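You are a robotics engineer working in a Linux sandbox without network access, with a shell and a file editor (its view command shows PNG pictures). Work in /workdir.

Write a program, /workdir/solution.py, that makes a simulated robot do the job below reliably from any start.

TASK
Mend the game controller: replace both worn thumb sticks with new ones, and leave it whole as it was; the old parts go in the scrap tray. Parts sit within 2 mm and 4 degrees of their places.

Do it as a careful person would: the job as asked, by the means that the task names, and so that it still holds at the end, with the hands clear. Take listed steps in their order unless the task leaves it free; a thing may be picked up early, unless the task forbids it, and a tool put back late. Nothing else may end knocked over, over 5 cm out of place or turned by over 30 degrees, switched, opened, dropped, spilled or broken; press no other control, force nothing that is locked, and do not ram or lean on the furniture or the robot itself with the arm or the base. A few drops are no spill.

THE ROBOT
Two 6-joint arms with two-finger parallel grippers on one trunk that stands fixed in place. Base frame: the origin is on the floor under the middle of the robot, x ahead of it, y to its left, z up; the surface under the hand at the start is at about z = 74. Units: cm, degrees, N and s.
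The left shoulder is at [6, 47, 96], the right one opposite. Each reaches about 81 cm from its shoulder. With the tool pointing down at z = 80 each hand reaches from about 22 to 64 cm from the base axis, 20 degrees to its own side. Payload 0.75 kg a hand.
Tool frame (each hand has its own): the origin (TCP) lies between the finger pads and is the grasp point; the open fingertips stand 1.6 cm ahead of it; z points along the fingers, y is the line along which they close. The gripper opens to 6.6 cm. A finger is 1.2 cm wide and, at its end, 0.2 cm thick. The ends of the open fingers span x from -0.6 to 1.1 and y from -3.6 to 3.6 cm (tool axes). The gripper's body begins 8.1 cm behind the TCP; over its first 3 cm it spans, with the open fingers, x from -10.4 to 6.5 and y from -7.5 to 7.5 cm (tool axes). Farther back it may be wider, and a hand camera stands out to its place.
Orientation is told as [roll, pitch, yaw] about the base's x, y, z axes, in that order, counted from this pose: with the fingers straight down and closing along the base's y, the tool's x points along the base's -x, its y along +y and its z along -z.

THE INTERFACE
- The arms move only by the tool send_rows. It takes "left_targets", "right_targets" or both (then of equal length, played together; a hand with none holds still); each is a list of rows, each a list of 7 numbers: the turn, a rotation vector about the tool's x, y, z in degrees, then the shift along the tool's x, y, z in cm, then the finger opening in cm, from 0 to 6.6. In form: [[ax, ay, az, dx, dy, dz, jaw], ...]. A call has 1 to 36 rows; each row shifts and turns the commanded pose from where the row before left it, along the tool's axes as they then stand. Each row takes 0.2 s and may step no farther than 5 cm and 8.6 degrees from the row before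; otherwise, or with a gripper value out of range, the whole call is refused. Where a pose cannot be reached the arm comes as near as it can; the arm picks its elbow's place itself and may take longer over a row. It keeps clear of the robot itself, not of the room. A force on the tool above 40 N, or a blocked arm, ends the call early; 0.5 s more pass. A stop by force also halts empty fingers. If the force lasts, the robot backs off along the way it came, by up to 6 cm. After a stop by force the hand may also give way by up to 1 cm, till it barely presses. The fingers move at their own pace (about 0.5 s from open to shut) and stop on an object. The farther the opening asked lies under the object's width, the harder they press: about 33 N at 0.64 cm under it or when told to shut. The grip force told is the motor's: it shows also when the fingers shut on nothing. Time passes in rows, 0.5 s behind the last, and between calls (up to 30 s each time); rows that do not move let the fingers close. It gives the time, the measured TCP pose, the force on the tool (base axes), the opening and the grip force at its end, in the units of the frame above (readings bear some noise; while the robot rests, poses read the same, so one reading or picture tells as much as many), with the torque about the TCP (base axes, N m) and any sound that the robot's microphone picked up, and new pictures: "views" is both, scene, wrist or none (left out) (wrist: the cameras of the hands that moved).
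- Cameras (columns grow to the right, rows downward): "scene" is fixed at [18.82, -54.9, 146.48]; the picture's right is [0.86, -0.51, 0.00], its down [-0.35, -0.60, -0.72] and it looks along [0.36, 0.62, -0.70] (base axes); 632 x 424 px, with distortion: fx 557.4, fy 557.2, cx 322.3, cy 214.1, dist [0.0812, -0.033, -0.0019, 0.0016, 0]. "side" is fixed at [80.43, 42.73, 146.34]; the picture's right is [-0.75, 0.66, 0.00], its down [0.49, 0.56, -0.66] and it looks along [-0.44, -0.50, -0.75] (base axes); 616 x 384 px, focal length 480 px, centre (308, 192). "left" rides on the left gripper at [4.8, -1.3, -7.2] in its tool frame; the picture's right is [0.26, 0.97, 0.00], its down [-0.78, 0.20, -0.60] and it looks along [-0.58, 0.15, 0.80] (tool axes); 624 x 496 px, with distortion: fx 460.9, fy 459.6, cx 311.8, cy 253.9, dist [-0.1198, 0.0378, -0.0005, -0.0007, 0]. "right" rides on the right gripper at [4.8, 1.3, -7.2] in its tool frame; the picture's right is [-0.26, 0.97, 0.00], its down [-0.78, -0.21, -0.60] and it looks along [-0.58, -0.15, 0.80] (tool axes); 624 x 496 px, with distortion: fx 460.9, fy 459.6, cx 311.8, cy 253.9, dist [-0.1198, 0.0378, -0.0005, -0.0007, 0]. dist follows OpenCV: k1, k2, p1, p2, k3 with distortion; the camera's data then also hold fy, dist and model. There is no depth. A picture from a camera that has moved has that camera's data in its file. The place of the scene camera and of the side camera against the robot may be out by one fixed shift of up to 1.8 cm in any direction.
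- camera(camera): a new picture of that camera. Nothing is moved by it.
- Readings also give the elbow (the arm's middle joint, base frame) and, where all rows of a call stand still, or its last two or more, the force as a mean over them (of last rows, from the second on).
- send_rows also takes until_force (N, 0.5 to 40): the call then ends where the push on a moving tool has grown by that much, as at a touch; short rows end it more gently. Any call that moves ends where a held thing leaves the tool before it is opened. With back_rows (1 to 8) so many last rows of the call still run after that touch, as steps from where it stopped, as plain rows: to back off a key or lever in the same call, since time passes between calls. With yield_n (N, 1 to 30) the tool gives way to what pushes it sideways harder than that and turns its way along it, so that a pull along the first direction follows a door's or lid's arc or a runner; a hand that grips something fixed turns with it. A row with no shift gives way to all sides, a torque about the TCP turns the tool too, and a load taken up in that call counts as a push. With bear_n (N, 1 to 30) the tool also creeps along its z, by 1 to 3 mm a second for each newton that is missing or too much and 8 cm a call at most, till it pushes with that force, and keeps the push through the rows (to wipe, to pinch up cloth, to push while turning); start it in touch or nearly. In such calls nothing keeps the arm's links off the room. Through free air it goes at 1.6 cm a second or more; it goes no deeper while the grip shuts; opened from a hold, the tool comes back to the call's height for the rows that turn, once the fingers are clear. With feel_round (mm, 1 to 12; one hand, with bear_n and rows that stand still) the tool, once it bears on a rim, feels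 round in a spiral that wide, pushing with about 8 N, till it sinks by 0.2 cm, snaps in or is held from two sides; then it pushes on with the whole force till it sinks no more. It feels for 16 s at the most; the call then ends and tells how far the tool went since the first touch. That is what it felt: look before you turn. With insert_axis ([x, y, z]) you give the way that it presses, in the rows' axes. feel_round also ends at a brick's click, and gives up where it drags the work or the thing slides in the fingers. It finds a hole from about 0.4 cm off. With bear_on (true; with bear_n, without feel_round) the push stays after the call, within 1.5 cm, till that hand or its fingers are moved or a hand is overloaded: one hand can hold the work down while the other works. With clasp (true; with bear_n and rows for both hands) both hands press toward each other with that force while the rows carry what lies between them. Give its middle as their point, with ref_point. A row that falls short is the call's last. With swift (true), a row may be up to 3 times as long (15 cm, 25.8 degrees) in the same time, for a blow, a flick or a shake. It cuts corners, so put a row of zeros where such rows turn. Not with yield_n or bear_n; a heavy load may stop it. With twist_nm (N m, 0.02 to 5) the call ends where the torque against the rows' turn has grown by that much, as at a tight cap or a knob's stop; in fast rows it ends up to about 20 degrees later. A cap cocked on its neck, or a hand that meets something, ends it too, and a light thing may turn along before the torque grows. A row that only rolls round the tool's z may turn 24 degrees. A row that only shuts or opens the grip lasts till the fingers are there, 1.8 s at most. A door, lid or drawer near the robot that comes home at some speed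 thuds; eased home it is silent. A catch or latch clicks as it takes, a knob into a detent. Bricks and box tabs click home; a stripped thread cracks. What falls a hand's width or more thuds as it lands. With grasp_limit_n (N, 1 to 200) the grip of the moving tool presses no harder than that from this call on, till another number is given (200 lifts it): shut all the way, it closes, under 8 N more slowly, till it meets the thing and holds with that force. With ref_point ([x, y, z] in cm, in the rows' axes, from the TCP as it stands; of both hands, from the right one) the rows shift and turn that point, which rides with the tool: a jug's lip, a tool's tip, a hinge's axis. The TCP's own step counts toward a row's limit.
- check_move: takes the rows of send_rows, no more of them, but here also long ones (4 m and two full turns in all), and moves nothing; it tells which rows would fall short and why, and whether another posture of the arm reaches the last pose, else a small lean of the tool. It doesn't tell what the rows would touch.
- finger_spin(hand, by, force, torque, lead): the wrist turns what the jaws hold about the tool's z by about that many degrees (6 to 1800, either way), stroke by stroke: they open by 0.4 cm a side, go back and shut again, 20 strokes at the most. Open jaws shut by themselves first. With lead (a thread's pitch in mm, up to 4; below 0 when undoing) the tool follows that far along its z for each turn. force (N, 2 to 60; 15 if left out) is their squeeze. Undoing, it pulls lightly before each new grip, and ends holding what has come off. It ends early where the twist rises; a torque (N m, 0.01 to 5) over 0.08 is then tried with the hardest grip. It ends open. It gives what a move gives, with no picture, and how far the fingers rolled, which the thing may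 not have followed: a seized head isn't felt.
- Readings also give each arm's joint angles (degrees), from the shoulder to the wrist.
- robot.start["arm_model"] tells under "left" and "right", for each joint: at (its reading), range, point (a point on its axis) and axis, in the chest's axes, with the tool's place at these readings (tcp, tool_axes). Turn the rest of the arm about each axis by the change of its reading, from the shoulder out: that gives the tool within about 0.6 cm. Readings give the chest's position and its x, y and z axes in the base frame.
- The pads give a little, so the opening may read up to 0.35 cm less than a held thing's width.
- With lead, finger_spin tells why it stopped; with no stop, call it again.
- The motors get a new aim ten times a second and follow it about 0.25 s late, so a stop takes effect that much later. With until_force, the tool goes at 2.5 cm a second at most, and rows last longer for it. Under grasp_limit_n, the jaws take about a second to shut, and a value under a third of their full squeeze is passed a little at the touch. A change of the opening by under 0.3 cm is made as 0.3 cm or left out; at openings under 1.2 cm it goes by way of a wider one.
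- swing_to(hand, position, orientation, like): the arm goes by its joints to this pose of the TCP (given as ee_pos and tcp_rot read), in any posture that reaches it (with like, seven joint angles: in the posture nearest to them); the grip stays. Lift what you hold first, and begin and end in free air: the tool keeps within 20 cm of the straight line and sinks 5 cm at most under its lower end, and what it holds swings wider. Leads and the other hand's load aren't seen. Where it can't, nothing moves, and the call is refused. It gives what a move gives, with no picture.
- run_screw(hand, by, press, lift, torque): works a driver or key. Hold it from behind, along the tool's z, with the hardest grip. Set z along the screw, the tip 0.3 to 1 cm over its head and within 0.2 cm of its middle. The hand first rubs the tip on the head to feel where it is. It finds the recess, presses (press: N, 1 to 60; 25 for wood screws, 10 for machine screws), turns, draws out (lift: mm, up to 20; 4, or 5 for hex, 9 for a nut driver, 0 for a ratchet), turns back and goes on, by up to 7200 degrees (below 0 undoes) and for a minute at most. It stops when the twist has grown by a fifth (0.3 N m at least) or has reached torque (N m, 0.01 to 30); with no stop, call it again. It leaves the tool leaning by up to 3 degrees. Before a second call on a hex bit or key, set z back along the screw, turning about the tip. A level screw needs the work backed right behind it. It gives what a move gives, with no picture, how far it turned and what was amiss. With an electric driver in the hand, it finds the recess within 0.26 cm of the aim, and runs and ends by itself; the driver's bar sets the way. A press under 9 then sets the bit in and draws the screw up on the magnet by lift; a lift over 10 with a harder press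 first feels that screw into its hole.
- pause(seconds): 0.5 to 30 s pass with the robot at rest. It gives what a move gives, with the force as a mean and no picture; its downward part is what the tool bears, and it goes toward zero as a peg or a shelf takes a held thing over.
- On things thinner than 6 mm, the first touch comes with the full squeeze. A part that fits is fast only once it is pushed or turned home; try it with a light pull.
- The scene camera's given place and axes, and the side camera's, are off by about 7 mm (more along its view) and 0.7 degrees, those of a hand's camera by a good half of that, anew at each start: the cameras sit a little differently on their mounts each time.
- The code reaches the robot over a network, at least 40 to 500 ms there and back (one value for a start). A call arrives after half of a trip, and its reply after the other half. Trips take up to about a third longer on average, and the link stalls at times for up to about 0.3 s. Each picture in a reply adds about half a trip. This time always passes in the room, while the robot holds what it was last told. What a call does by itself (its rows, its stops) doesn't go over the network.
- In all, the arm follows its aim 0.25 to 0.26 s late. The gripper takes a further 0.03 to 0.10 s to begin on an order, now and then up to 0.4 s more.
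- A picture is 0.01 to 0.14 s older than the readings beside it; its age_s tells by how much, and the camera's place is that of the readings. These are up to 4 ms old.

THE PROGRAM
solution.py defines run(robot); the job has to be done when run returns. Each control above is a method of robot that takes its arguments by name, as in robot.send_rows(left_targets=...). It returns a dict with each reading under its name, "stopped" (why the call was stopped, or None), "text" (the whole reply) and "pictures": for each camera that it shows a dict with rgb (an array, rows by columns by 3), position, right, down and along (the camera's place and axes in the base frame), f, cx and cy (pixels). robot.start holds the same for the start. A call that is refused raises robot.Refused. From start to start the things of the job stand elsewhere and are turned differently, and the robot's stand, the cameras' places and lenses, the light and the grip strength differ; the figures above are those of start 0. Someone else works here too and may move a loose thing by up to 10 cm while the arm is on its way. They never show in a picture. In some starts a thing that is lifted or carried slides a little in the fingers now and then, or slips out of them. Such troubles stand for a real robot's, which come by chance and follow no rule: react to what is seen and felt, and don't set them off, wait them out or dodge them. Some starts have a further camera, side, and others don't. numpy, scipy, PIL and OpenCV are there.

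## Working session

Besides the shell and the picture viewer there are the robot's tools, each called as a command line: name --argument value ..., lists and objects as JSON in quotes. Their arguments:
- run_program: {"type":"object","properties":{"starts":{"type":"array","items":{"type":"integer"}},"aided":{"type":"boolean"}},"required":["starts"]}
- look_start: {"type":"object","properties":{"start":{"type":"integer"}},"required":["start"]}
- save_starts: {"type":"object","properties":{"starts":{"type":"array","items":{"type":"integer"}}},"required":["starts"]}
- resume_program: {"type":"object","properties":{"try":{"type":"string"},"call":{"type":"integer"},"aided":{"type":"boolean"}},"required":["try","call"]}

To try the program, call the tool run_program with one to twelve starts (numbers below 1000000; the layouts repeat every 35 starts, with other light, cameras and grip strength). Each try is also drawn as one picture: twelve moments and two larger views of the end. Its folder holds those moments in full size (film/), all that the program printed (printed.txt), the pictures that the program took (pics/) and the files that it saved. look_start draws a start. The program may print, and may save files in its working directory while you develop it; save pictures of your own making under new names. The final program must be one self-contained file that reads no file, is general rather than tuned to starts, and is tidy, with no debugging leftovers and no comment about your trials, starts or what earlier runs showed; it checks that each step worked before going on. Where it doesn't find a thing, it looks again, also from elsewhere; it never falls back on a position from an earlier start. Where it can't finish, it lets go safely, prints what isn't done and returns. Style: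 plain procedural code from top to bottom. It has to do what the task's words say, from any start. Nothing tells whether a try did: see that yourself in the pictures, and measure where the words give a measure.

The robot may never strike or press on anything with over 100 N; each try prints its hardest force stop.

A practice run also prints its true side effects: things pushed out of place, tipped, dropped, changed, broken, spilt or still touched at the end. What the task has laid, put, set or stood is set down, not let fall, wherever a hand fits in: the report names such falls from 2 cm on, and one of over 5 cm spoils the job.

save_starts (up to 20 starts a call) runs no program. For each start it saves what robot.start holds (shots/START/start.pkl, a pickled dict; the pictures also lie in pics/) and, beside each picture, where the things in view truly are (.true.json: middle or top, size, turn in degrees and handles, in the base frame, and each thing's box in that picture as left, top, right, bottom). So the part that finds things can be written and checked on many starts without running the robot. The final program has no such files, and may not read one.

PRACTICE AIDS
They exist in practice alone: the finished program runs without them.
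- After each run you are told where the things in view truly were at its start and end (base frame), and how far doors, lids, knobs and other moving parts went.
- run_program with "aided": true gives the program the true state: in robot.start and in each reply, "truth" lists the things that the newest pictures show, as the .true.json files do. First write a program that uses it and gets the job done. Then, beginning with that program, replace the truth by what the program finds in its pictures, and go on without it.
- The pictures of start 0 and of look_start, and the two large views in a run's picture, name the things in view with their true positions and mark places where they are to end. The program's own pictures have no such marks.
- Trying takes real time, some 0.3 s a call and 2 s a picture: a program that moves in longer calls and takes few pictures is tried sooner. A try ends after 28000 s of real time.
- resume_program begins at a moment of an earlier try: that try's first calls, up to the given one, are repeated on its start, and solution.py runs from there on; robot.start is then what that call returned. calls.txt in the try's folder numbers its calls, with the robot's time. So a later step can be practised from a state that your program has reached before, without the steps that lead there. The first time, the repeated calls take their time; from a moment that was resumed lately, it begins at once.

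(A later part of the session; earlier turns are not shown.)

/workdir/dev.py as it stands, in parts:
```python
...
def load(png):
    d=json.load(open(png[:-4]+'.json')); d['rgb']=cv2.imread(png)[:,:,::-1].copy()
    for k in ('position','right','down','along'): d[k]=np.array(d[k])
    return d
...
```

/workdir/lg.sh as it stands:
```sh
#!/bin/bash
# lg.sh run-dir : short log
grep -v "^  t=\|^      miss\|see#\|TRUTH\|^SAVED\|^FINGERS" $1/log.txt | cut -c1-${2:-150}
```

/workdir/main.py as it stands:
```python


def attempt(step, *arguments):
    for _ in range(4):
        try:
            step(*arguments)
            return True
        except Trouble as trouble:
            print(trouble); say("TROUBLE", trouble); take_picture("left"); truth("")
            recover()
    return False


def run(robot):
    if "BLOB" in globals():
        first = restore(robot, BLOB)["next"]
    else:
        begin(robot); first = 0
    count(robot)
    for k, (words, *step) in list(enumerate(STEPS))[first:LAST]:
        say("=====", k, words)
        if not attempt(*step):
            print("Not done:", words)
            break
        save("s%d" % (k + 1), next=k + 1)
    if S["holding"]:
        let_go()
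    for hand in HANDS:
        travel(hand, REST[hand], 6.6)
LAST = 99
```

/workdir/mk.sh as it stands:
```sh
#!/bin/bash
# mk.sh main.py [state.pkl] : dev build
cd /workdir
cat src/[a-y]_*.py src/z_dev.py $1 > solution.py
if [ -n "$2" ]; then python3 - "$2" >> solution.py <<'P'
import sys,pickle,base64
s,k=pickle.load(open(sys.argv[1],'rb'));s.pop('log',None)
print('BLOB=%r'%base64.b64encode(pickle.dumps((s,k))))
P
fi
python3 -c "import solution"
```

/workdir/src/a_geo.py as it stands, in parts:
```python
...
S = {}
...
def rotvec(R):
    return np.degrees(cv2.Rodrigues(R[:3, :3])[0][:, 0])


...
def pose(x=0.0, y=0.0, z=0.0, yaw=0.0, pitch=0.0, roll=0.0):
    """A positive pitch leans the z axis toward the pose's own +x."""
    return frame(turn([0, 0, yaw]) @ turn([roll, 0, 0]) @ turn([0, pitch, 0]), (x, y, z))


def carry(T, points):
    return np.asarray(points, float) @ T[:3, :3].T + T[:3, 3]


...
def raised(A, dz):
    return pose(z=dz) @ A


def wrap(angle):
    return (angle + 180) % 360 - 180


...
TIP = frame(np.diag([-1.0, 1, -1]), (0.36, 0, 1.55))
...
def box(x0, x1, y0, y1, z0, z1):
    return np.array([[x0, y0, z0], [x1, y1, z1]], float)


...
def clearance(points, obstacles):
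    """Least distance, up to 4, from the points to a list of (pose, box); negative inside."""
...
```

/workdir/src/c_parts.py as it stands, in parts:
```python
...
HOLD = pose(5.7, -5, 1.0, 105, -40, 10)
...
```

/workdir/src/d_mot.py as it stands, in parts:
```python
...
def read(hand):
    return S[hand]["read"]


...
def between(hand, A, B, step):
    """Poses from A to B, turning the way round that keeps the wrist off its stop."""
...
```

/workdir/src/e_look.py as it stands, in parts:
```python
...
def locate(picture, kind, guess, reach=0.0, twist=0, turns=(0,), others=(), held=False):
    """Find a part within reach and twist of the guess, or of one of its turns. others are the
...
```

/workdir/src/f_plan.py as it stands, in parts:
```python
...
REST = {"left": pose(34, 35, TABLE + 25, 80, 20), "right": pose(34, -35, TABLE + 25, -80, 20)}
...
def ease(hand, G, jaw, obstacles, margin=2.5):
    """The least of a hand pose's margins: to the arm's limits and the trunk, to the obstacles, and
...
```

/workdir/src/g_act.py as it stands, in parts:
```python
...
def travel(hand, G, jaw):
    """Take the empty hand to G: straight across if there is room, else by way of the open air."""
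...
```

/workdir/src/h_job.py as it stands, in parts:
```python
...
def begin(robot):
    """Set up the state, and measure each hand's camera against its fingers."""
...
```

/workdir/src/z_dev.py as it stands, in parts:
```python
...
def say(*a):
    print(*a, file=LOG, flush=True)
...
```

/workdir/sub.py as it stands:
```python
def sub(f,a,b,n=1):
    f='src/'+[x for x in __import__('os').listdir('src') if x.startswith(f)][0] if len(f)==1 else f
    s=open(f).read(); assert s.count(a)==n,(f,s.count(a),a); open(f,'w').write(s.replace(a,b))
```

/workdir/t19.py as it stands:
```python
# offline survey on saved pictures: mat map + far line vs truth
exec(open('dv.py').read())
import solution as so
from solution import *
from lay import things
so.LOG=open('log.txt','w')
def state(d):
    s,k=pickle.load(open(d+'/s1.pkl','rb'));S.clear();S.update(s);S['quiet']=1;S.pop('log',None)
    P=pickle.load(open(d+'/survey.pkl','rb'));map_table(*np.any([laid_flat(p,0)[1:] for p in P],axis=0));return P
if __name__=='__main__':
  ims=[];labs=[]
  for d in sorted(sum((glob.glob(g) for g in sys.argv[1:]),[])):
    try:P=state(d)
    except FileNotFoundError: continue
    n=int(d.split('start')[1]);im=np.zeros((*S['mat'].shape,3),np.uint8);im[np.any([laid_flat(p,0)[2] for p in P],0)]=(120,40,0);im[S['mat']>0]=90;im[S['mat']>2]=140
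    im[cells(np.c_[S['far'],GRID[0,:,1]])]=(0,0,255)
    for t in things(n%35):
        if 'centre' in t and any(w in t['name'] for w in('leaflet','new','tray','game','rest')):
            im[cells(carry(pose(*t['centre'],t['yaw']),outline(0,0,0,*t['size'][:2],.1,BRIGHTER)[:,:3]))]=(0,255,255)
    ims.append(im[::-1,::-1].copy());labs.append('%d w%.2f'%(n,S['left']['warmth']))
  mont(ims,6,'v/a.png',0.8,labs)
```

```bash
cd /workdir && python3 - <<'E'
import pickle,cv2,numpy as np,glob
s,k=pickle.load(open('runs/029_start0/s11.pkl','rb'))
for l in s['log']:
    r=l['r']
    if 568<r['time_s']<586: print(r['time_s'],r['right_joint angles'] if 'right_joint angles' in r else [k for k in r],[x for x in r['text'].split('\n') if 'reach' in x])
fs=[sorted(glob.glob('runs/029_start0/see%03d*'%n))[0] for n in (31,32,34,35,36,37)]
ims=[cv2.imread(f) for f in fs]
cv2.imwrite('v/a.png',np.vstack([np.hstack(ims[:3]),np.hstack(ims[3:])])[::1,::1])
E
grep -A14 "TROUBLE the controller" runs/029_start0/log.txt | grep see; grep "see#3[4-9]" runs/029_start0/log.txt
```

```text
569.1 [62.4, 13.1, 0.0, 84.5, -1.3, 80.3, 30.2] []
577.0 [74.4, 32.2, 0.0, 75.4, -14.8, 61.6, -134.3] []
579.1 [74.8, 49.5, 0.0, 66.6, -27.4, 39.2, -134.5] []
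581.0 [74.3, 48.7, 0.0, 68.5, -28.7, 36.4, -131.0] ["right hand out of reach, approached as far as the arm can: row 4 (row 4: the arm would meet the robot's body; short by 0.3 cm and 0.0 degrees)"]
582.5 [74.3, 48.7, 0.0, 68.6, -28.7, 36.3, -131.0] []
584.5 [72.5, 47.4, 0.0, 67.7, -26.4, 41.6, -135.2] []
  see#34 l controller 198/350 342/350 (40.74 7.55 73.22 | 3.1 1.5 yaw -100.0) hand in it (-5.34 -0.37 28.20 | 0.8 -34.4 yaw 179.1)
  see#35 l controller 83/289 67/255 (53.80 30.23 76.15 | 4.3 -2.7 yaw 1.3) hand in it (-10.85 -16.66 27.36 | -36.9 9.1 yaw 78.7)
  see#36 r controller 267/281 (42.53 4.95 73.71 | -0.4 -0.0 yaw -104.7) hand in it (5.28 -10.28 9.09 | 20.5 17.8 yaw 107.3)
  see#37 r controller 47/169 (41.29 5.48 74.22 | 2.3 0.9 yaw -103.8) hand in it (6.51 -6.10 3.92 | 38.6 16.7 yaw 101.4)
  see#38 r controller 134/178 (43.47 5.04 74.58 | 0.9 -2.1 yaw -106.1) hand in it (6.96 -7.85 3.90 | 34.8 18.4 yaw 102.8)
  see#39 r controller 140/176 (43.52 5.12 74.53 | 1.1 -2.3 yaw -106.2) hand in it (6.14 -6.16 2.20 | 36.0 18.6 yaw 102.0)
```

View /workdir/v/a.png

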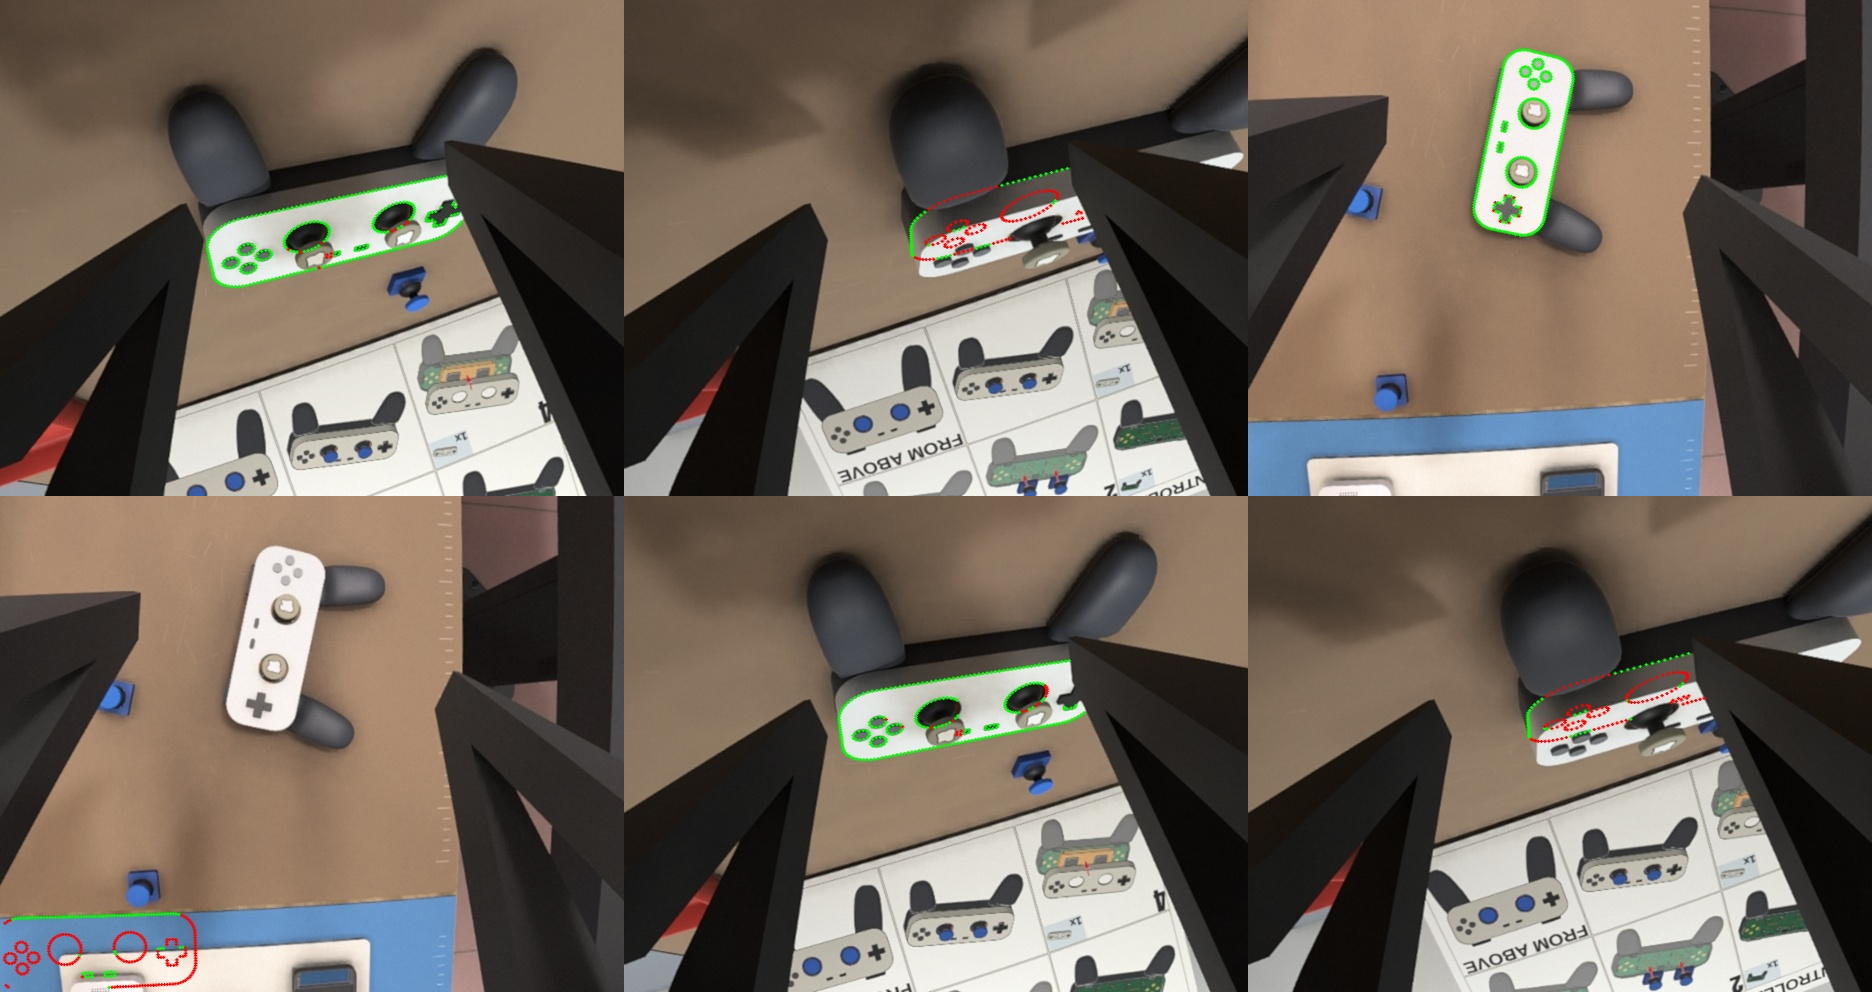

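```bash
cd /workdir && python3 - <<'E'
from sub import sub
sub('e','''    return locate(picture, kind, guess, reach + 1.4, twist + 8, **options) if T is None else T
''','''    for dz in (0, 0.7, -0.7):
        if T is None:
            T = locate(picture, kind, raised(guess, dz), reach + 1.4, twist + 8, **options)
    return T
''')
sub('g','W @ pose(6, -9, 9, 105, -25, 10)','W @ pose(0.3, -2, 8) @ HOLD')
sub('c','"new": (0.85, 4.2, 1.69), "worn": (0.85, 4.2, 1.69)','"new": (0.95, 4.2, 1.69), "worn": (0.95, 4.2, 1.69)')
E
./lg.sh runs/029_start21 130 | grep -v "OFF\|  UP\|CAP\|TRY\|PUSH\|LYING\|HOME\|DOWN"; cp main.py main_job.py; cat > e20.py <<'E'

def run(robot):
    import re
    begin(robot)
    travel("left", REST["left"], 6.6)
    travel("right", pose(40,-10,90,-80,20), 6.6)
    def rows(A, path):
        out=[]
        for G in path:
            row = TIP @ inv(A) @ G @ inv(TIP); A=G
            out.append([*map(float, rotvec(row)), *map(float, row[:3, 3]), 6.6])
        return out
    for yaw,pitch in ((-80,20),(-135,35),(0,-40),(170,20),(0,20)):
        for y in (-30,-20,-12,-5,2,9):
            R=pose(yaw=yaw,pitch=pitch); w=carry(R,(0.36,0,21.55))
            xs=np.arange(32,1,-1.0)
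            path=[pose(40,-10,90,-80+wrap(yaw+80)/2,20)]+[pose(x-w[0],y-w[1],75)@R for x in xs]
            t=robot.check_move(right_targets=rows(S["right"]["aim"],path))["text"]
            m=re.findall(r"row (\d+): ([^;]*)",t)
            say(yaw,pitch,y,[(xs[int(a)-2],b[:40]) for a,b in m][:2], "" if m else t[:100])
            if y==2: say("      ",t[:600])
E
./mk.sh e20.py
```

```text
===== 0 find the parts
===== 1 make room for the work
WORK (44.52 -2.23 74.00 | -0.0 0.0 yaw -144.7) -> (42.50 1.00 74.00 | -0.0 0.0 yaw -102.0) 0.49861775750320136
SHIFT controller right (0.00 0.00 0.60 | 0.0 20.0 yaw 180.0) (44.52 -2.23 74.00 | -0.0 0.0 yaw -144.7) -> (42.50 1.00 74.00 | -0.0
   GRASPED controller 5.37 (0.05 -0.01 0.50 | 0.5 19.7 yaw -179.8)
===== 2 take the plate off
PARK plate (45.50 19.00 74.56 | -0.0 0.0 yaw -97.1) 1.0873678526185846
   GRASPED plate 5.32 (-0.01 0.06 0.63 | 0.2 -20.0 yaw -179.9)
   POP 4 [-0.09  0.09  0.99] heard: pop
   PASS 0.7005745404319719
===== 3 take the retainer off
PARK retainer (38.00 19.00 74.54 | -0.0 0.0 yaw -97.0) 0.5877220917735404
   GRASPED retainer 3.6 (0.04 0.10 0.33 | 0.1 -20.0 yaw -179.8)
   POP 2 [-0.09  0.12  0.49] heard: pop
   PASS 0.7969075157441368
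===== 4 take the worn 1 off
PARK worn 1 (32.00 16.00 74.65 | -0.0 0.0 yaw -96.6) 0.8427951609357862
   GRASPED worn 1 1.65 (0.01 0.06 0.78 | -0.1 -19.7 yaw 179.8)
   POP 4 [-0.11  0.17  0.61] heard: pop
===== 5 take the worn 2 off
PARK worn 2 (32.00 22.00 74.58 | -0.0 0.0 yaw -96.1) 0.7911802010547508
   GRASPED worn 2 1.65 (0.03 0.04 0.79 | -0.4 -20.0 yaw 179.8)
   POP 10 [-0.29  0.23  1.99] heard: pop
===== 6 put the new 1 on
FIT new 1 (0.00 0.00 0.85 | -5.2 19.3 yaw 15.0) 1.0880290266119919
   GRASPED new 1 1.65 (0.08 0.06 0.72 | -5.0 19.2 yaw 14.9)
   FELT (0.06 -0.16 -0.30 | -1.5 2.5 yaw 1.2) 
===== 7 put the new 2 on
FIT new 2 (0.00 0.00 0.85 | 0.0 20.0 yaw -0.0) 1.2713591646937292
   GRASPED new 2 1.63 (-0.05 0.12 0.77 | 0.3 20.0 yaw -0.1)
   FELT (-0.02 -0.10 -0.05 | -1.3 0.7 yaw 0.1) 
===== 8 put the retainer on
FIT retainer (0.00 0.00 0.35 | -0.0 -20.0 yaw 180.0) 0.30940539479178186
   GRASPED retainer 3.6 (0.10 0.07 0.36 | 0.2 -20.3 yaw -179.9)
   FELT (0.02 0.05 -0.25 | -1.1 2.1 yaw 0.8) heard: snap
===== 9 put the plate on
FIT plate (0.00 0.00 0.50 | -0.0 -20.0 yaw 180.0) 1.0873678526185717
   GRASPED plate 5.32 (0.00 -0.10 0.50 | -0.5 -20.2 yaw 179.8)
   FELT (0.13 0.14 -0.00 | -0.1 -0.7 yaw -0.3) 
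===== 10 put the worn 1 in the tray
SCRAP worn 1 right (0.00 0.00 1.00 | -0.0 35.0 yaw 0.0) (61.22 -20.44 74.40 | -0.0 0.0 yaw -137.8) 0.07471338289502727
   GRASPED worn 1 1.63 (-0.19 0.03 1.07 | 0.1 35.6 yaw 0.0)
===== 11 put the worn 2 in the tray
SHIFT worn 2 left (0.00 0.00 0.85 | -20.0 0.0 yaw 90.0) (31.96 21.78 74.52 | -0.1 -0.3 yaw -96.3) -> (35.00 -9.50 74.00 | -0.0 0.0
   GRASPED worn 2 1.65 (0.12 0.08 0.75 | -19.5 -0.5 yaw 89.8)
SCRAP worn 2 right (0.00 0.00 0.85 | -17.3 10.0 yaw 60.0) (56.59 -24.41 74.40 | -0.0 0.0 yaw -137.6) 0.580131227733824
   GRASPED worn 2 1.72 (0.09 0.05 0.83 | -16.9 8.9 yaw 59.8)
===== 12 put the controller back
SHIFT controller right (0.00 0.00 0.60 | 0.0 20.0 yaw 180.0) (42.61 2.41 74.51 | -0.0 0.0 yaw -94.2) -> (44.52 -2.23 74.00 | -0.0 
   GRASPED controller 5.37 (0.04 -0.01 0.56 | 0.2 19.9 yaw -180.0)
```

run_program --starts '[0]' --aided true

```text
start 0: the program ran to its end; ended at 13 s after 34 calls; force stops 0; side effects: none; picture: runs/030_start0/film.png
truly, at the start (base frame, cm): game controller middle [40.0, 9.0, 75.1], turned -131.0 degrees; new thumb stick middle [52.6, 27.0, 75.3], turned -88.0 degrees; new thumb stick middle [59.1, 6.4, 75.3], turned -71.0 degrees; stick retainer middle [41.6, 7.6, 75.7], turned -131.0 degrees; controller faceplate middle [41.8, 7.4, 76.1], turned -131.0 degrees; worn thumb stick middle [43.1, 9.4, 76.6], turned -131.0 degrees; worn thumb stick middle [40.1, 5.9, 76.6], turned -131.0 degrees; scrap top [53.8, -22.0, 74.4], turned -90.0 degrees; phone frame middle [37.6, 41.0, 75.4], turned -90.0 degrees; flat battery middle [46.8, 41.0, 75.4], turned -90.0 degrees; large parts rest middle [46.8, 41.0, 74.9], turned -90.0 degrees; phone back shell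 middle [56.0, 41.0, 75.5], turned -90.0 degrees; scrap tray middle [53.8, -22.0, 75.4], turned -90.0 degrees
truly, at the end (base frame, cm): game controller middle [40.0, 9.0, 75.1], turned -131.0 degrees; new thumb stick middle [52.6, 27.0, 75.3], turned -88.0 degrees; new thumb stick middle [59.1, 6.4, 75.3], turned -71.0 degrees; stick retainer middle [41.6, 7.6, 75.7], turned -131.0 degrees; controller faceplate middle [41.8, 7.4, 76.1], turned -131.0 degrees; worn thumb stick middle [43.1, 9.4, 76.6], turned -131.0 degrees; worn thumb stick middle [40.1, 5.9, 76.6], turned -131.0 degrees; scrap top [53.8, -22.0, 74.4], turned -90.0 degrees; scrap tray middle [53.8, -22.0, 75.4], turned -90.0 degrees; phone frame middle [37.6, 41.0, 75.4], turned -90.0 degrees; flat battery middle [46.8, 41.0, 75.4], turned -90.0 degrees; large parts rest middle [46.8, 41.0, 74.9], turned -90.0 degrees; phone back shell middle [56.0, 41.0, 75.5], turned -90.0 degrees; controller leaflet middle [73.4, 2.6, 87.3], turned -94.0 degrees; cloth tray middle [46.8, -45.0, 75.1], turned -90.0 degrees
```

```bash
cd /workdir && ./lg.sh runs/030_start0 420
```

```text
-80 20 -30 [(np.float64(25.0), "the arm would meet the robot's body")] 
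-80 20 -20 [(np.float64(25.0), "the arm would meet the robot's body")] 
-80 20 -12 [(np.float64(25.0), "the arm would meet the robot's body")] 
-80 20 -5 [(np.float64(24.0), "the arm would meet the robot's body")] 
-80 20 2 [(np.float64(24.0), "the arm would meet the robot's body")] 
       right hand would fall short: row 10, 11, 12, 13, 14, 15, 16, 17, 18, 19, 20, 21, 22, 23, 24, 25, 26, 27, 28, 29, 30, 31, 32 (row 10: the arm would meet the robot's body; short by 0.7 cm and 0.0 degrees; no clear posture reaches the last pose from here)
-80 20 9 [(np.float64(32.0), 'joint 2 at its end (1 is at the shoulder')] 
-135 35 -30 [(np.float64(22.0), 'joint 4 at its end (1 is at the shoulder')] 
-135 35 -20 [(np.float64(32.0), "the arm can't take that pose from this p")] 
-135 35 -12 [(np.float64(32.0), 'joint 6 at its end (1 is at the shoulder')] 
-135 35 -5 [(np.float64(32.0), 'joint 6 at its end (1 is at the shoulder')] 
-135 35 2 [(np.float64(32.0), 'joint 6 at its end (1 is at the shoulder')] 
       right hand would fall short: row 2, 3, 4, 5, 6, 7, 8, 9, 10, 11, 12, 13, 14, 15, 16, 17, 18, 19, 20, 21, 22, 23, 24, 25, 26, 27, 28, 29, 30, 31, 32 (row 2: joint 6 at its end (1 is at the shoulder); short by 10.8 cm and 13.0 degrees; no clear posture reaches the last pose from here)
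-135 35 9 [(np.float64(32.0), 'joint 6 at its end (1 is at the shoulder')] 
0 -40 -30 [(np.float64(14.0), "the arm would meet the robot's body")] 
0 -40 -20 [(np.float64(14.0), "the arm would meet the robot's body")] 
0 -40 -12 [(np.float64(14.0), "the arm would meet the robot's body")] 
0 -40 -5 [(np.float64(14.0), "the arm would meet the robot's body")] 
0 -40 2 [(np.float64(14.0), "the arm would meet the robot's body")] 
       right hand would fall short: row 20, 21, 22, 23, 24, 25, 26, 27, 28, 29, 30, 31, 32 (row 20: the arm would meet the robot's body; short by 1.0 cm and 0.0 degrees; no clear posture reaches the last pose from here)
0 -40 9 [(np.float64(32.0), 'joint 2 at its end (1 is at the shoulder')] 
170 20 -30 [(np.float64(2.0), 'joint 6 at its end (1 is at the shoulder')] 
170 20 -20 [(np.float64(2.0), 'joint 6 at its end (1 is at the shoulder')] 
170 20 -12 [(np.float64(2.0), 'joint 6 at its end (1 is at the shoulder')] 
170 20 -5 [(np.float64(2.0), 'joint 6 at its end (1 is at the shoulder')] 
170 20 2 [(np.float64(2.0), 'joint 6 at its end (1 is at the shoulder')] 
       right hand would fall short: row 1, 2, 3, 4, 5, 6, 7, 8, 9, 10, 11, 12, 13, 14, 15, 16, 17, 18, 19, 20, 21, 22, 23, 24, 25, 26, 27, 28, 29, 30, 31, 32 (row 1: joint 6 at its end (1 is at the shoulder); short by 0.3 cm and 5.0 degrees; no clear posture reaches the last pose from here)
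170 20 9 [(np.float64(2.0), 'joint 6 at its end (1 is at the shoulder')] 
0 20 -30 [(np.float64(25.0), "the arm would meet the robot's body")] 
0 20 -20 [(np.float64(25.0), "the arm would meet the robot's body")] 
0 20 -12 [(np.float64(25.0), "the arm would meet the robot's body")] 
0 20 -5 [(np.float64(25.0), "the arm would meet the robot's body")] 
0 20 2 [(np.float64(25.0), "the arm would meet the robot's body")] 
       right hand would fall short: row 9, 10, 11, 12, 13, 14, 15, 16, 17, 18, 19, 20, 21, 22, 23, 24, 25, 26, 27, 28, 29, 30, 31, 32 (row 9: the arm would meet the robot's body; short by 0.6 cm and 0.0 degrees; no clear posture reaches the last pose from here)
0 20 9 [(np.float64(32.0), 'joint 2 at its end (1 is at the shoulder')] 
```

```bash
cd /workdir && python3 - <<'E'
from sub import sub
sub('f','''REST = {''','''STAND = np.eye(4), box(-20, 17, -80, 80, 0, 87)
REST = {''')
sub('f','''                (175 - abs(angles[5])) / 8, carry(G, (0, 0, 21.55))[0] - 14.5) - margin''','''                (175 - abs(angles[5])) / 8) - margin''')
sub('f','clearance(points, obstacles) - 0.5)','clearance(points, [STAND, *obstacles]) - 0.5)')
sub('f','''to the arm's limits and the trunk, to the obstacles, and
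    to whatever''','''to the arm's limits, to the robot's stand and the obstacles, and
    to whatever''')
E
./mk.sh main.py && (timeout 550 python3 -u t20.py runs/028_start{0,13,15,19,21} > /tmp/a.txt & timeout 550 python3 -u t20.py runs/028_start{23,25,3,31,6,8} > /tmp/b.txt; wait); cat /tmp/a.txt /tmp/b.txt
```

```text
0 6s [915] new 1:l controller:l worn 1:l worn 2:l controller:l [10 r long 44.0] [11 r long 46.0]
13 14s [1041] new 1:l new 2:l controller:l worn 1:l worn 2:l controller:l [10 r long 44.0] [11 r long 41.0]
15 18s [1040] new 2:l controller:l worn 1:l worn 2:l controller:l [3 l arm 0.2] [4 l arm 0.6] [8 l arm 0.1] [10 r long 49.0] [11 l long 46.0] [11 r long 49.0]
19 6s [615] new 1:l new 2:l controller:l !SCRAP worn 2 -0.1 controller:l [6 l arm 0.6]
21 4s [824] controller:r worn 1:l worn 2:l controller:r [11 r long 44.0]
3 5s [552] controller:l !SCRAP worn 1 -0.2 !SCRAP worn 2 -0.3 controller:l
6 5s [650] controller:l controller:l [4 l arm 0.6]
8 6s [598] controller:l !SCRAP worn 2 -0.2 controller:l [4 l arm 0.5]
23 10s [918] new 2:r controller:l worn 2:l controller:l [1 r long 37.0] [4 l arm 0.6] [11 r long 44.0] [12 l long 37.0]
25 10s [954] new 1:l new 2:l controller:l !PARK worn 2 -0.6 worn 1:l worn 2:l !SCRAP worn 2 -0.2 controller:l [4 l arm 0.6] [10 r long 44.0] [11 l long 43.0] [11 r long 46.0]
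31 9s [687] controller:l !SCRAP worn 1 -0.2 controller:l [5 l arm -0.6] [6 l arm -0.6] [11 r long 47.0]
```

```bash
cd /workdir && python3 - <<'E'
from sub import sub
sub('f','''    way = between(hand, raised(A @ grip, 4), raised(B @ grip, 4), 3)
    return min(least, 27 - len(way), *(ease(hand, G, jaw, obstacles) for G in way[::3]))''','''    start = raised(A @ grip, 5)
    way = between(hand, start, raised(B @ grip, 5), 3)
    return min(least, 27 - len(way), *(ease(hand, G, jaw, obstacles) for G in [start, *way[::-2]]))''')
E
./mk.sh main.py && (timeout 550 python3 -u t20.py runs/028_start{0,13,15,19,21} > /tmp/a.txt & timeout 550 python3 -u t20.py runs/028_start{23,25,3,31,6,8} > /tmp/b.txt; wait); cat /tmp/a.txt /tmp/b.txt
```

```text
0 6s [916] new 1:l controller:l worn 1:l worn 2:l controller:l [10 r long 44.0] [11 r long 46.0]
13 13s [1029] new 1:l new 2:l controller:l worn 1:l worn 2:l controller:l [10 r long 44.0] [11 r long 41.0]
15 10s [844] new 2:l controller:l worn 2:l controller:l [11 r long 49.0]
19 7s [628] new 1:l new 2:l controller:l !SCRAP worn 2 -0.1 controller:l
21 5s [824] controller:r worn 1:l worn 2:l controller:r [11 r long 44.0]
3 4s [552] controller:l !SCRAP worn 1 -0.2 !SCRAP worn 2 -0.3 controller:l
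6 4s [642] controller:l controller:l
8 4s [598] controller:l !SCRAP worn 2 -0.2 controller:l [4 l arm 0.5]
23 17s [915] new 2:r controller:l worn 2:l controller:l [1 r long 37.0] [11 r long 44.0] [12 l long 37.0]
25 25s [976] new 1:l new 2:l controller:l !PARK retainer -0.7 !FIT retainer -0.7 worn 1:l worn 2:l !SCRAP worn 2 -0.2 controller:l [10 r long 44.0] [11 r long 46.0]
31 8s [634] controller:l !SCRAP worn 1 -0.2 !SCRAP worn 2 -0.3 controller:l
```

run_program --starts '[107,109,110,112]' --aided true

```text
start 107: the program ran to its end; ended at 694 s after 395 calls; force stops 0; side effects: none; picture: runs/031_start107/film.png
truly, at the start (base frame, cm): game controller middle [38.9, 1.4, 75.1], turned -100.0 degrees; new thumb stick middle [51.3, 10.1, 75.3], turned -34.0 degrees; new thumb stick middle [51.4, 22.2, 75.3], turned -103.0 degrees; stick retainer middle [41.0, 1.1, 75.7], turned -100.0 degrees; controller faceplate middle [41.3, 1.0, 76.1], turned -100.0 degrees; worn thumb stick middle [41.4, 3.3, 76.6], turned -100.0 degrees; worn thumb stick middle [40.6, -1.2, 76.6], turned -100.0 degrees; scrap top [48.8, -17.0, 74.4], turned -90.0 degrees; scrap tray middle [48.8, -17.0, 75.4], turned -90.0 degrees; phone frame middle [32.6, 46.0, 75.4], turned -90.0 degrees; flat battery middle [41.8, 46.0, 75.4], turned -90.0 degrees; cloth tray middle [41.8, -40.0, 75.1], turned -90.0 degrees; large parts rest middle [41.8, 46.0, 74.9], turned -90.0 degrees; controller leaflet middle [70.7, 2.0, 87.3], turned -94.0 degrees; phone back shell middle [51.0, 46.0, 75.5], turned -90.0 degrees
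truly, at the end (base frame, cm): game controller middle [39.2, 1.6, 75.1], turned -101.0 degrees; new thumb stick middle [40.9, -1.1, 76.6], turned -100.0 degrees; new thumb stick middle [41.8, 3.4, 76.6], turned -101.0 degrees; stick retainer middle [41.3, 1.2, 75.7], turned -100.0 degrees; controller faceplate middle [41.6, 1.1, 76.1], turned -101.0 degrees; worn thumb stick middle [46.5, -19.1, 75.7], turned 0.0 degrees; worn thumb stick middle [50.4, -14.6, 75.7], turned 179.0 degrees; scrap top [48.9, -16.9, 74.4], turned -90.0 degrees; phone frame middle [32.6, 46.0, 75.4], turned -90.0 degrees; flat battery middle [41.8, 46.0, 75.4], turned -90.0 degrees; cloth tray middle [41.8, -40.0, 75.1], turned -90.0 degrees; large parts rest middle [41.8, 46.0, 74.9], turned -90.0 degrees; phone back shell middle [51.0, 46.0, 75.5], turned -90.0 degrees; scrap tray middle [48.9, -16.9, 75.4], turned -90.0 degrees
the controller is not where it was
the retainer is not where it was

start 109: the program ran to its end; ended at 662 s after 390 calls; force stops 0; side effects: none; picture: runs/031_start109/film.png
truly, at the start (base frame, cm): game controller middle [36.1, 3.0, 75.1], turned -129.0 degrees; new thumb stick middle [50.2, 9.2, 75.3], turned 103.0 degrees; new thumb stick middle [39.1, -11.0, 75.3], turned -33.0 degrees; stick retainer middle [37.7, 1.7, 75.7], turned -129.0 degrees; controller faceplate middle [37.9, 1.5, 76.1], turned -129.0 degrees; worn thumb stick middle [39.1, 3.5, 76.6], turned -129.0 degrees; worn thumb stick middle [36.3, -0.1, 76.6], turned -129.0 degrees; scrap top [43.8, -22.0, 74.4], turned -90.0 degrees; scrap tray middle [43.8, -22.0, 75.4], turned -90.0 degrees; cloth tray middle [36.8, -45.0, 75.1], turned -90.0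 degrees; controller leaflet middle [65.9, -5.6, 87.3], turned -91.0 degrees
truly, at the end (base frame, cm): game controller middle [35.8, 2.3, 75.1], turned -129.0 degrees; new thumb stick middle [35.9, -0.8, 76.6], turned 51.0 degrees; new thumb stick middle [38.8, 2.7, 76.6], turned -129.0 degrees; stick retainer middle [37.4, 1.0, 75.7], turned -128.0 degrees; controller faceplate middle [37.6, 0.8, 76.1], turned -129.0 degrees; worn thumb stick middle [46.0, -19.2, 75.7], turned 91.0 degrees; worn thumb stick middle [41.6, -23.7, 75.7], turned -44.0 degrees; scrap top [43.8, -22.0, 74.4], turned -90.0 degrees; flat battery middle [36.8, 41.0, 75.4], turned -90.0 degrees; cloth tray middle [36.8, -45.0, 75.1], turned -90.0 degrees; phone frame middle [27.6, 41.0, 75.4], turned -90.0 degrees; large parts rest middle [36.8, 41.0, 74.9], turned -90.0 degrees; phone back shell middle [46.0, 41.0, 75.5], turned -90.0 degrees; scrap tray middle [43.8, -22.0, 75.4], turned -90.0 degrees; phone leaflet middle [64.7, 61.5, 87.3], turned -90.0 degrees

start 110: the program ran to its end; ended at 641 s after 397 calls; force stops 0; side effects: none; picture: runs/031_start110/film.png
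truly, at the start (base frame, cm): game controller middle [34.1, 13.2, 75.1], turned -141.0 degrees; new thumb stick middle [54.5, 6.0, 75.3], turned 159.0 degrees; new thumb stick middle [56.2, 16.9, 75.3], turned 22.0 degrees; controller faceplate middle [35.7, 11.3, 76.1], turned -141.0 degrees; worn thumb stick middle [37.3, 13.0, 76.6], turned -141.0 degrees; worn thumb stick middle [33.7, 10.1, 76.6], turned -141.0 degrees; scrap top [45.6, -6.2, 74.4], turned -157.0 degrees; scrap tray middle [45.6, -6.2, 75.4], turned -157.0 degrees; flat battery middle [41.8, 46.0, 75.4], turned -90.0 degrees; large parts rest middle [41.8, 46.0, 74.9], turned -90.0 degrees; phone frame middle [32.6, 46.0, 75.4], turned -90.0 degrees; phone back shell middle [51.0, 46.0, 75.5], turned -90.0 degrees; controller leaflet middle [74.1, 4.3, 87.3], turned -86.0 degrees; cloth tray middle [41.8, -40.0, 75.1], turned -90.0 degrees
truly, at the end (base frame, cm): game controller middle [34.1, 12.7, 75.1], turned -140.0 degrees; new thumb stick middle [37.2, 12.5, 76.6], turned -140.0 degrees; new thumb stick middle [33.7, 9.6, 76.6], turned 40.0 degrees; stick retainer middle [35.4, 11.1, 75.7], turned -139.0 degrees; controller faceplate middle [35.6, 10.8, 76.1], turned -140.0 degrees; worn thumb stick middle [47.1, -3.5, 75.7], turned -113.0 degrees; worn thumb stick middle [42.8, -5.4, 75.7], turned -22.0 degrees; scrap top [45.6, -6.2, 74.4], turned -157.0 degrees; cloth tray middle [41.8, -40.0, 75.1], turned -90.0 degrees; phone frame middle [32.6, 46.0, 75.4], turned -90.0 degrees; flat battery middle [41.8, 46.0, 75.4], turned -90.0 degrees; large parts rest middle [41.8, 46.0, 74.9], turned -90.0 degrees; phone back shell middle [51.0, 46.0, 75.5], turned -90.0 degrees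; scrap tray middle [45.6, -6.2, 75.4], turned -157.0 degrees

start 112: the program ran to its end; ended at 788 s after 371 calls; force stops 0; side effects: none; picture: runs/031_start112/film.png
truly, at the start (base frame, cm): game controller middle [43.8, 13.5, 75.1], turned -95.0 degrees; new thumb stick middle [55.5, 34.1, 75.3], turned 63.0 degrees; new thumb stick middle [49.0, 27.2, 75.3], turned 47.0 degrees; stick retainer middle [45.9, 13.3, 75.7], turned -95.0 degrees; controller faceplate middle [46.2, 13.2, 76.1], turned -95.0 degrees; worn thumb stick middle [46.1, 15.5, 76.6], turned -95.0 degrees; worn thumb stick middle [45.7, 11.0, 76.6], turned -95.0 degrees; scrap top [53.8, -17.0, 74.4], turned -90.0 degrees; phone frame middle [37.6, 46.0, 75.4], turned -90.0 degrees; flat battery middle [46.8, 46.0, 75.4], turned -90.0 degrees; large parts rest middle [46.8, 46.0, 74.9], turned -90.0 degrees; phone back shell middle [56.0, 46.0, 75.5], turned -90.0 degrees; scrap tray middle [53.8, -17.0, 75.4], turned -90.0 degrees
truly, at the end (base frame, cm): game controller middle [44.3, 13.6, 75.1], turned -97.0 degrees; new thumb stick middle [46.7, 15.6, 76.6], turned 84.0 degrees; new thumb stick middle [46.1, 11.0, 76.6], turned 83.0 degrees; controller faceplate middle [46.7, 13.3, 76.1], turned -97.0 degrees; worn thumb stick middle [51.7, -19.0, 75.7], turned 0.0 degrees; worn thumb stick middle [55.8, -14.3, 75.7], turned 0.0 degrees; scrap top [53.8, -17.0, 74.4], turned -90.0 degrees; phone frame middle [37.6, 46.0, 75.4], turned -90.0 degrees; cloth tray middle [46.8, -40.0, 75.1], turned -90.0 degrees; large parts rest middle [46.8, 46.0, 74.9], turned -90.0 degrees; phone back shell middle [56.0, 46.0, 75.5], turned -90.0 degrees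; scrap tray middle [53.8, -17.0, 75.4], turned -90.0 degrees
```

```bash
cd /workdir && cat > sm.py <<'E'
# per-step one-line summary of runs
import sys,re,glob
for d in sorted(sum((glob.glob(g) for g in sys.argv[1:]),[])):
    L=open(d+'/log.txt').read().split('=====')[1:];out=[]
    for s in L:
        k=s.split()[0];c=lambda w:len(re.findall(w,s))
        o=k+':'+''.join('%s%d'%(a,c(w)) for a,w in (('s','\nSHIFT'),('u','  UP '),('p','  PASS '),('o','  OFF '),('f','  FELT '),('h','  PUSH '),('T','TROUBLE'),('R','out of reach'),('X','stopped')) if c(w))
        fits=[max(int(a)/max(int(b),50) for a,b in re.findall(r'(\d+)/(\d+)',l)) for l in s.split('\n') if 'see#' in l]
        if k!='0' and sum(f<.62 for f in fits): o+='v%d'%sum(f<.62 for f in fits)
        F=[max(abs(float(x)) for x in m.split(',')) for m in re.findall(r'l \(.*F \[(.*?)\]',s)]
        if F and max(F)>25: o+='F%d'%max(F)
        out.append(o)
    print(d[5:],*[o for o in out if o[-1]!=':'])
E
python3 sm.py 'runs/029*' 'runs/031*'; grep -v "TRUTH\|      miss" runs/031_start107/log.txt | grep -B9 -A7 "TROUBLE" | cut -c1-170
```

```text
029_start0 1:s2 2:u2p1T1v5 3:u2p1 4:v1 5:T1v2 6:o5f1h2 7:o4f1h3 8:o7f1X1v2 9:o5f1h3F25 10:T1R1v1 11:s1v4 12:s1
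029_start21 1:s1 2:u5p1v6 3:u3p1 4:v1 5:v1 6:o7f1h2v2 7:o4f1h2 8:o4f1X1v2 9:o5f1h4 11:s1 12:s1
031_start107 1:s1 2:u7p1T1v13 3:u3p1v1 6:o4f1X1 7:o6f1h2 8:o7f1h2T1v4 9:o7f1h3
031_start109 1:s2 2:u4p1v6 3:u3p1 6:o3f1h3 7:o5f1X1 8:o7f1X1v4 9:o7f1h4 11:v2 12:s1
031_start110 1:s3 2:u2p1v1 3:u3p1 6:o4f1h3 7:o4f1X1 8:o7f1h2 9:o6f1h3 12:s1
031_start112 2:u4p1v6 3:u3p1 5:v1 6:o4f1X1 7:o6f1h2 8:o5f1X1 9:o7f1h3 10:s1v1 11:s1
  see#28 l new 146/155 (50.13 9.71 74.71 | -1.2 -0.7 yaw 83.1) hand in it (0.14 0.20 4.71 | 10.1 16.3 yaw -29.8)
SAVED s2 t 71.6
===== 2 take the plate off
  t=75.8 l (33.88 35.02 99.40 | -20.2 2.9 yaw 79.7) F [6.0, 0.0, 1.1] jaw 6.6 lag [-0.15  0.15 -0.02]
  t=82.5 r (34.29 -5.12 83.39 | 14.5 -39.0 yaw 5.2) F [0.5, 0.1, 2.4] jaw 5.5 lag [-0.28 -0.1  -0.79]
  see#29 r controller 104/316 (42.55 2.11 74.38 | -1.8 -0.5 yaw -104.4) hand in it (9.30 -6.06 8.85 | 33.4 25.0 yaw 108.9)
  see#30 r controller 109/317 (43.53 2.48 73.98 | -0.9 -4.9 yaw -102.4) hand in it (9.38 -6.54 10.04 | 30.2 22.0 yaw 106.7)
  see#31 r controller 165/302 (43.29 2.68 74.37 | 2.8 -7.4 yaw -98.4) hand in it (8.38 -6.57 10.47 | 29.5 16.2 yaw 103.7)
  see#32 r controller 115/337 (42.21 2.06 74.54 | -5.3 2.0 yaw -109.1) hand in it (10.20 -5.15 7.86 | 32.8 31.5 yaw 112.7)
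TROUBLE the controller is not where it was
  t=91.2 r (33.76 -34.95 99.09 | 20.2 3.3 yaw -79.6) F [4.6, 2.7, 0.2] jaw 6.6 lag [ 0.01 -0.11  0.13]
  t=94.8 l (40.77 7.26 101.85 | -32.2 4.6 yaw 79.3) F [-7.6, 5.5, -2.9] jaw 6.6 lag [ 0.14 -0.38  0.18]
  see#33 l controller 199/346 341/347 (41.80 -0.13 75.48 | -0.2 0.2 yaw -96.7) hand in it (-7.11 -1.97 26.40 | -0.6 -32.2 yaw 176.0)
  t=98.8 l (33.99 35.09 99.40 | -20.2 3.1 yaw 79.8) F [4.8, -0.2, 0.6] jaw 6.6 lag [-0.15  0.04 -0.2 ]
  t=105.4 r (34.29 -5.07 83.10 | 14.0 -39.0 yaw 4.5) F [-1.1, -2.1, 2.4] jaw 5.5 lag [-0.22  0.16 -0.49]
  see#34 r controller 112/315 (43.56 2.42 73.96 | -1.4 -4.9 yaw -103.0) hand in it (9.43 -6.51 9.70 | 30.0 22.3 yaw 106.3)
  see#35 r controller 147/289 (43.71 2.60 74.08 | 1.1 -8.0 yaw -99.9) hand in it (8.76 -6.66 10.38 | 28.5 17.8 yaw 103.8)
--
  see#118 l board 151/169 (41.46 0.51 75.02 | 0.0 -0.5 yaw -97.7) hand in it (0.07 0.07 6.41 | 0.7 -19.4 yaw -179.5)
SAVED s8 t 440.9
===== 8 put the retainer on
FIT retainer (0.00 0.00 0.35 | -0.0 -20.0 yaw 180.0) 0.047959802017576436
  t=444.2 l (35.19 18.29 80.00 | -20.2 3.2 yaw 81.5) F [0.7, -1.3, 1.4] jaw 5.0 lag [ 0.24  0.37 -0.7 ]
  see#119 l retainer 1/178 (36.71 19.92 74.42 | 0.0 0.2 yaw -102.3) hand in it (1.93 -1.16 5.58 | 1.4 -20.4 yaw -176.2)
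  see#120 l retainer 3/173 (37.11 21.06 74.42 | 0.0 0.2 yaw -105.5) hand in it (3.19 -1.13 5.58 | 2.5 -20.3 yaw -173.0)
  see#121 l retainer 3/166 (36.97 20.70 75.12 | 0.0 0.2 yaw -108.4) hand in it (2.86 -0.94 4.88 | 3.5 -20.1 yaw -170.1)
  see#122 l retainer 3/160 (37.29 21.25 73.72 | 0.0 0.2 yaw -107.9) hand in it (3.47 -1.11 6.28 | 3.4 -20.2 yaw -170.6)
TROUBLE the retainer is not where it was
  t=447.2 l (35.16 18.37 79.84 | -20.1 3.3 yaw 81.5) F [-0.2, -1.0, 2.3] jaw 6.5 lag [ 0.27  0.28 -0.54]
  t=449.4 l (35.25 18.20 84.63 | -20.4 3.3 yaw 81.1) F [-0.1, -0.3, -5.8] jaw 6.5 lag [ 0.78 -0.05  0.68]
  t=452.4 l (35.21 24.84 102.12 | -31.3 5.5 yaw 80.0) F [0.2, -0.1, -4.2] jaw 6.5 lag [ 0.69 -0.14  0.64]
  see#123 l retainer 190/190 (30.13 27.66 74.72 | 0.1 0.2 yaw 86.5) hand in it (-2.49 -5.16 27.41 | 3.4 31.6 yaw -6.6)
FIT retainer (0.00 0.00 0.35 | -0.0 -20.0 yaw 180.0) 0.1513012177099049
  t=455.9 l (30.44 27.49 79.25 | -20.5 1.4 yaw 87.1) F [1.1, 0.9, 2.7] jaw 5.0 lag [-0.31  0.28 -0.46]
  see#124 l retainer 190/190 (30.39 28.04 74.16 | 1.8 0.0 yaw -93.0) hand in it (0.39 0.07 5.11 | -0.2 -22.3 yaw -180.0)
```

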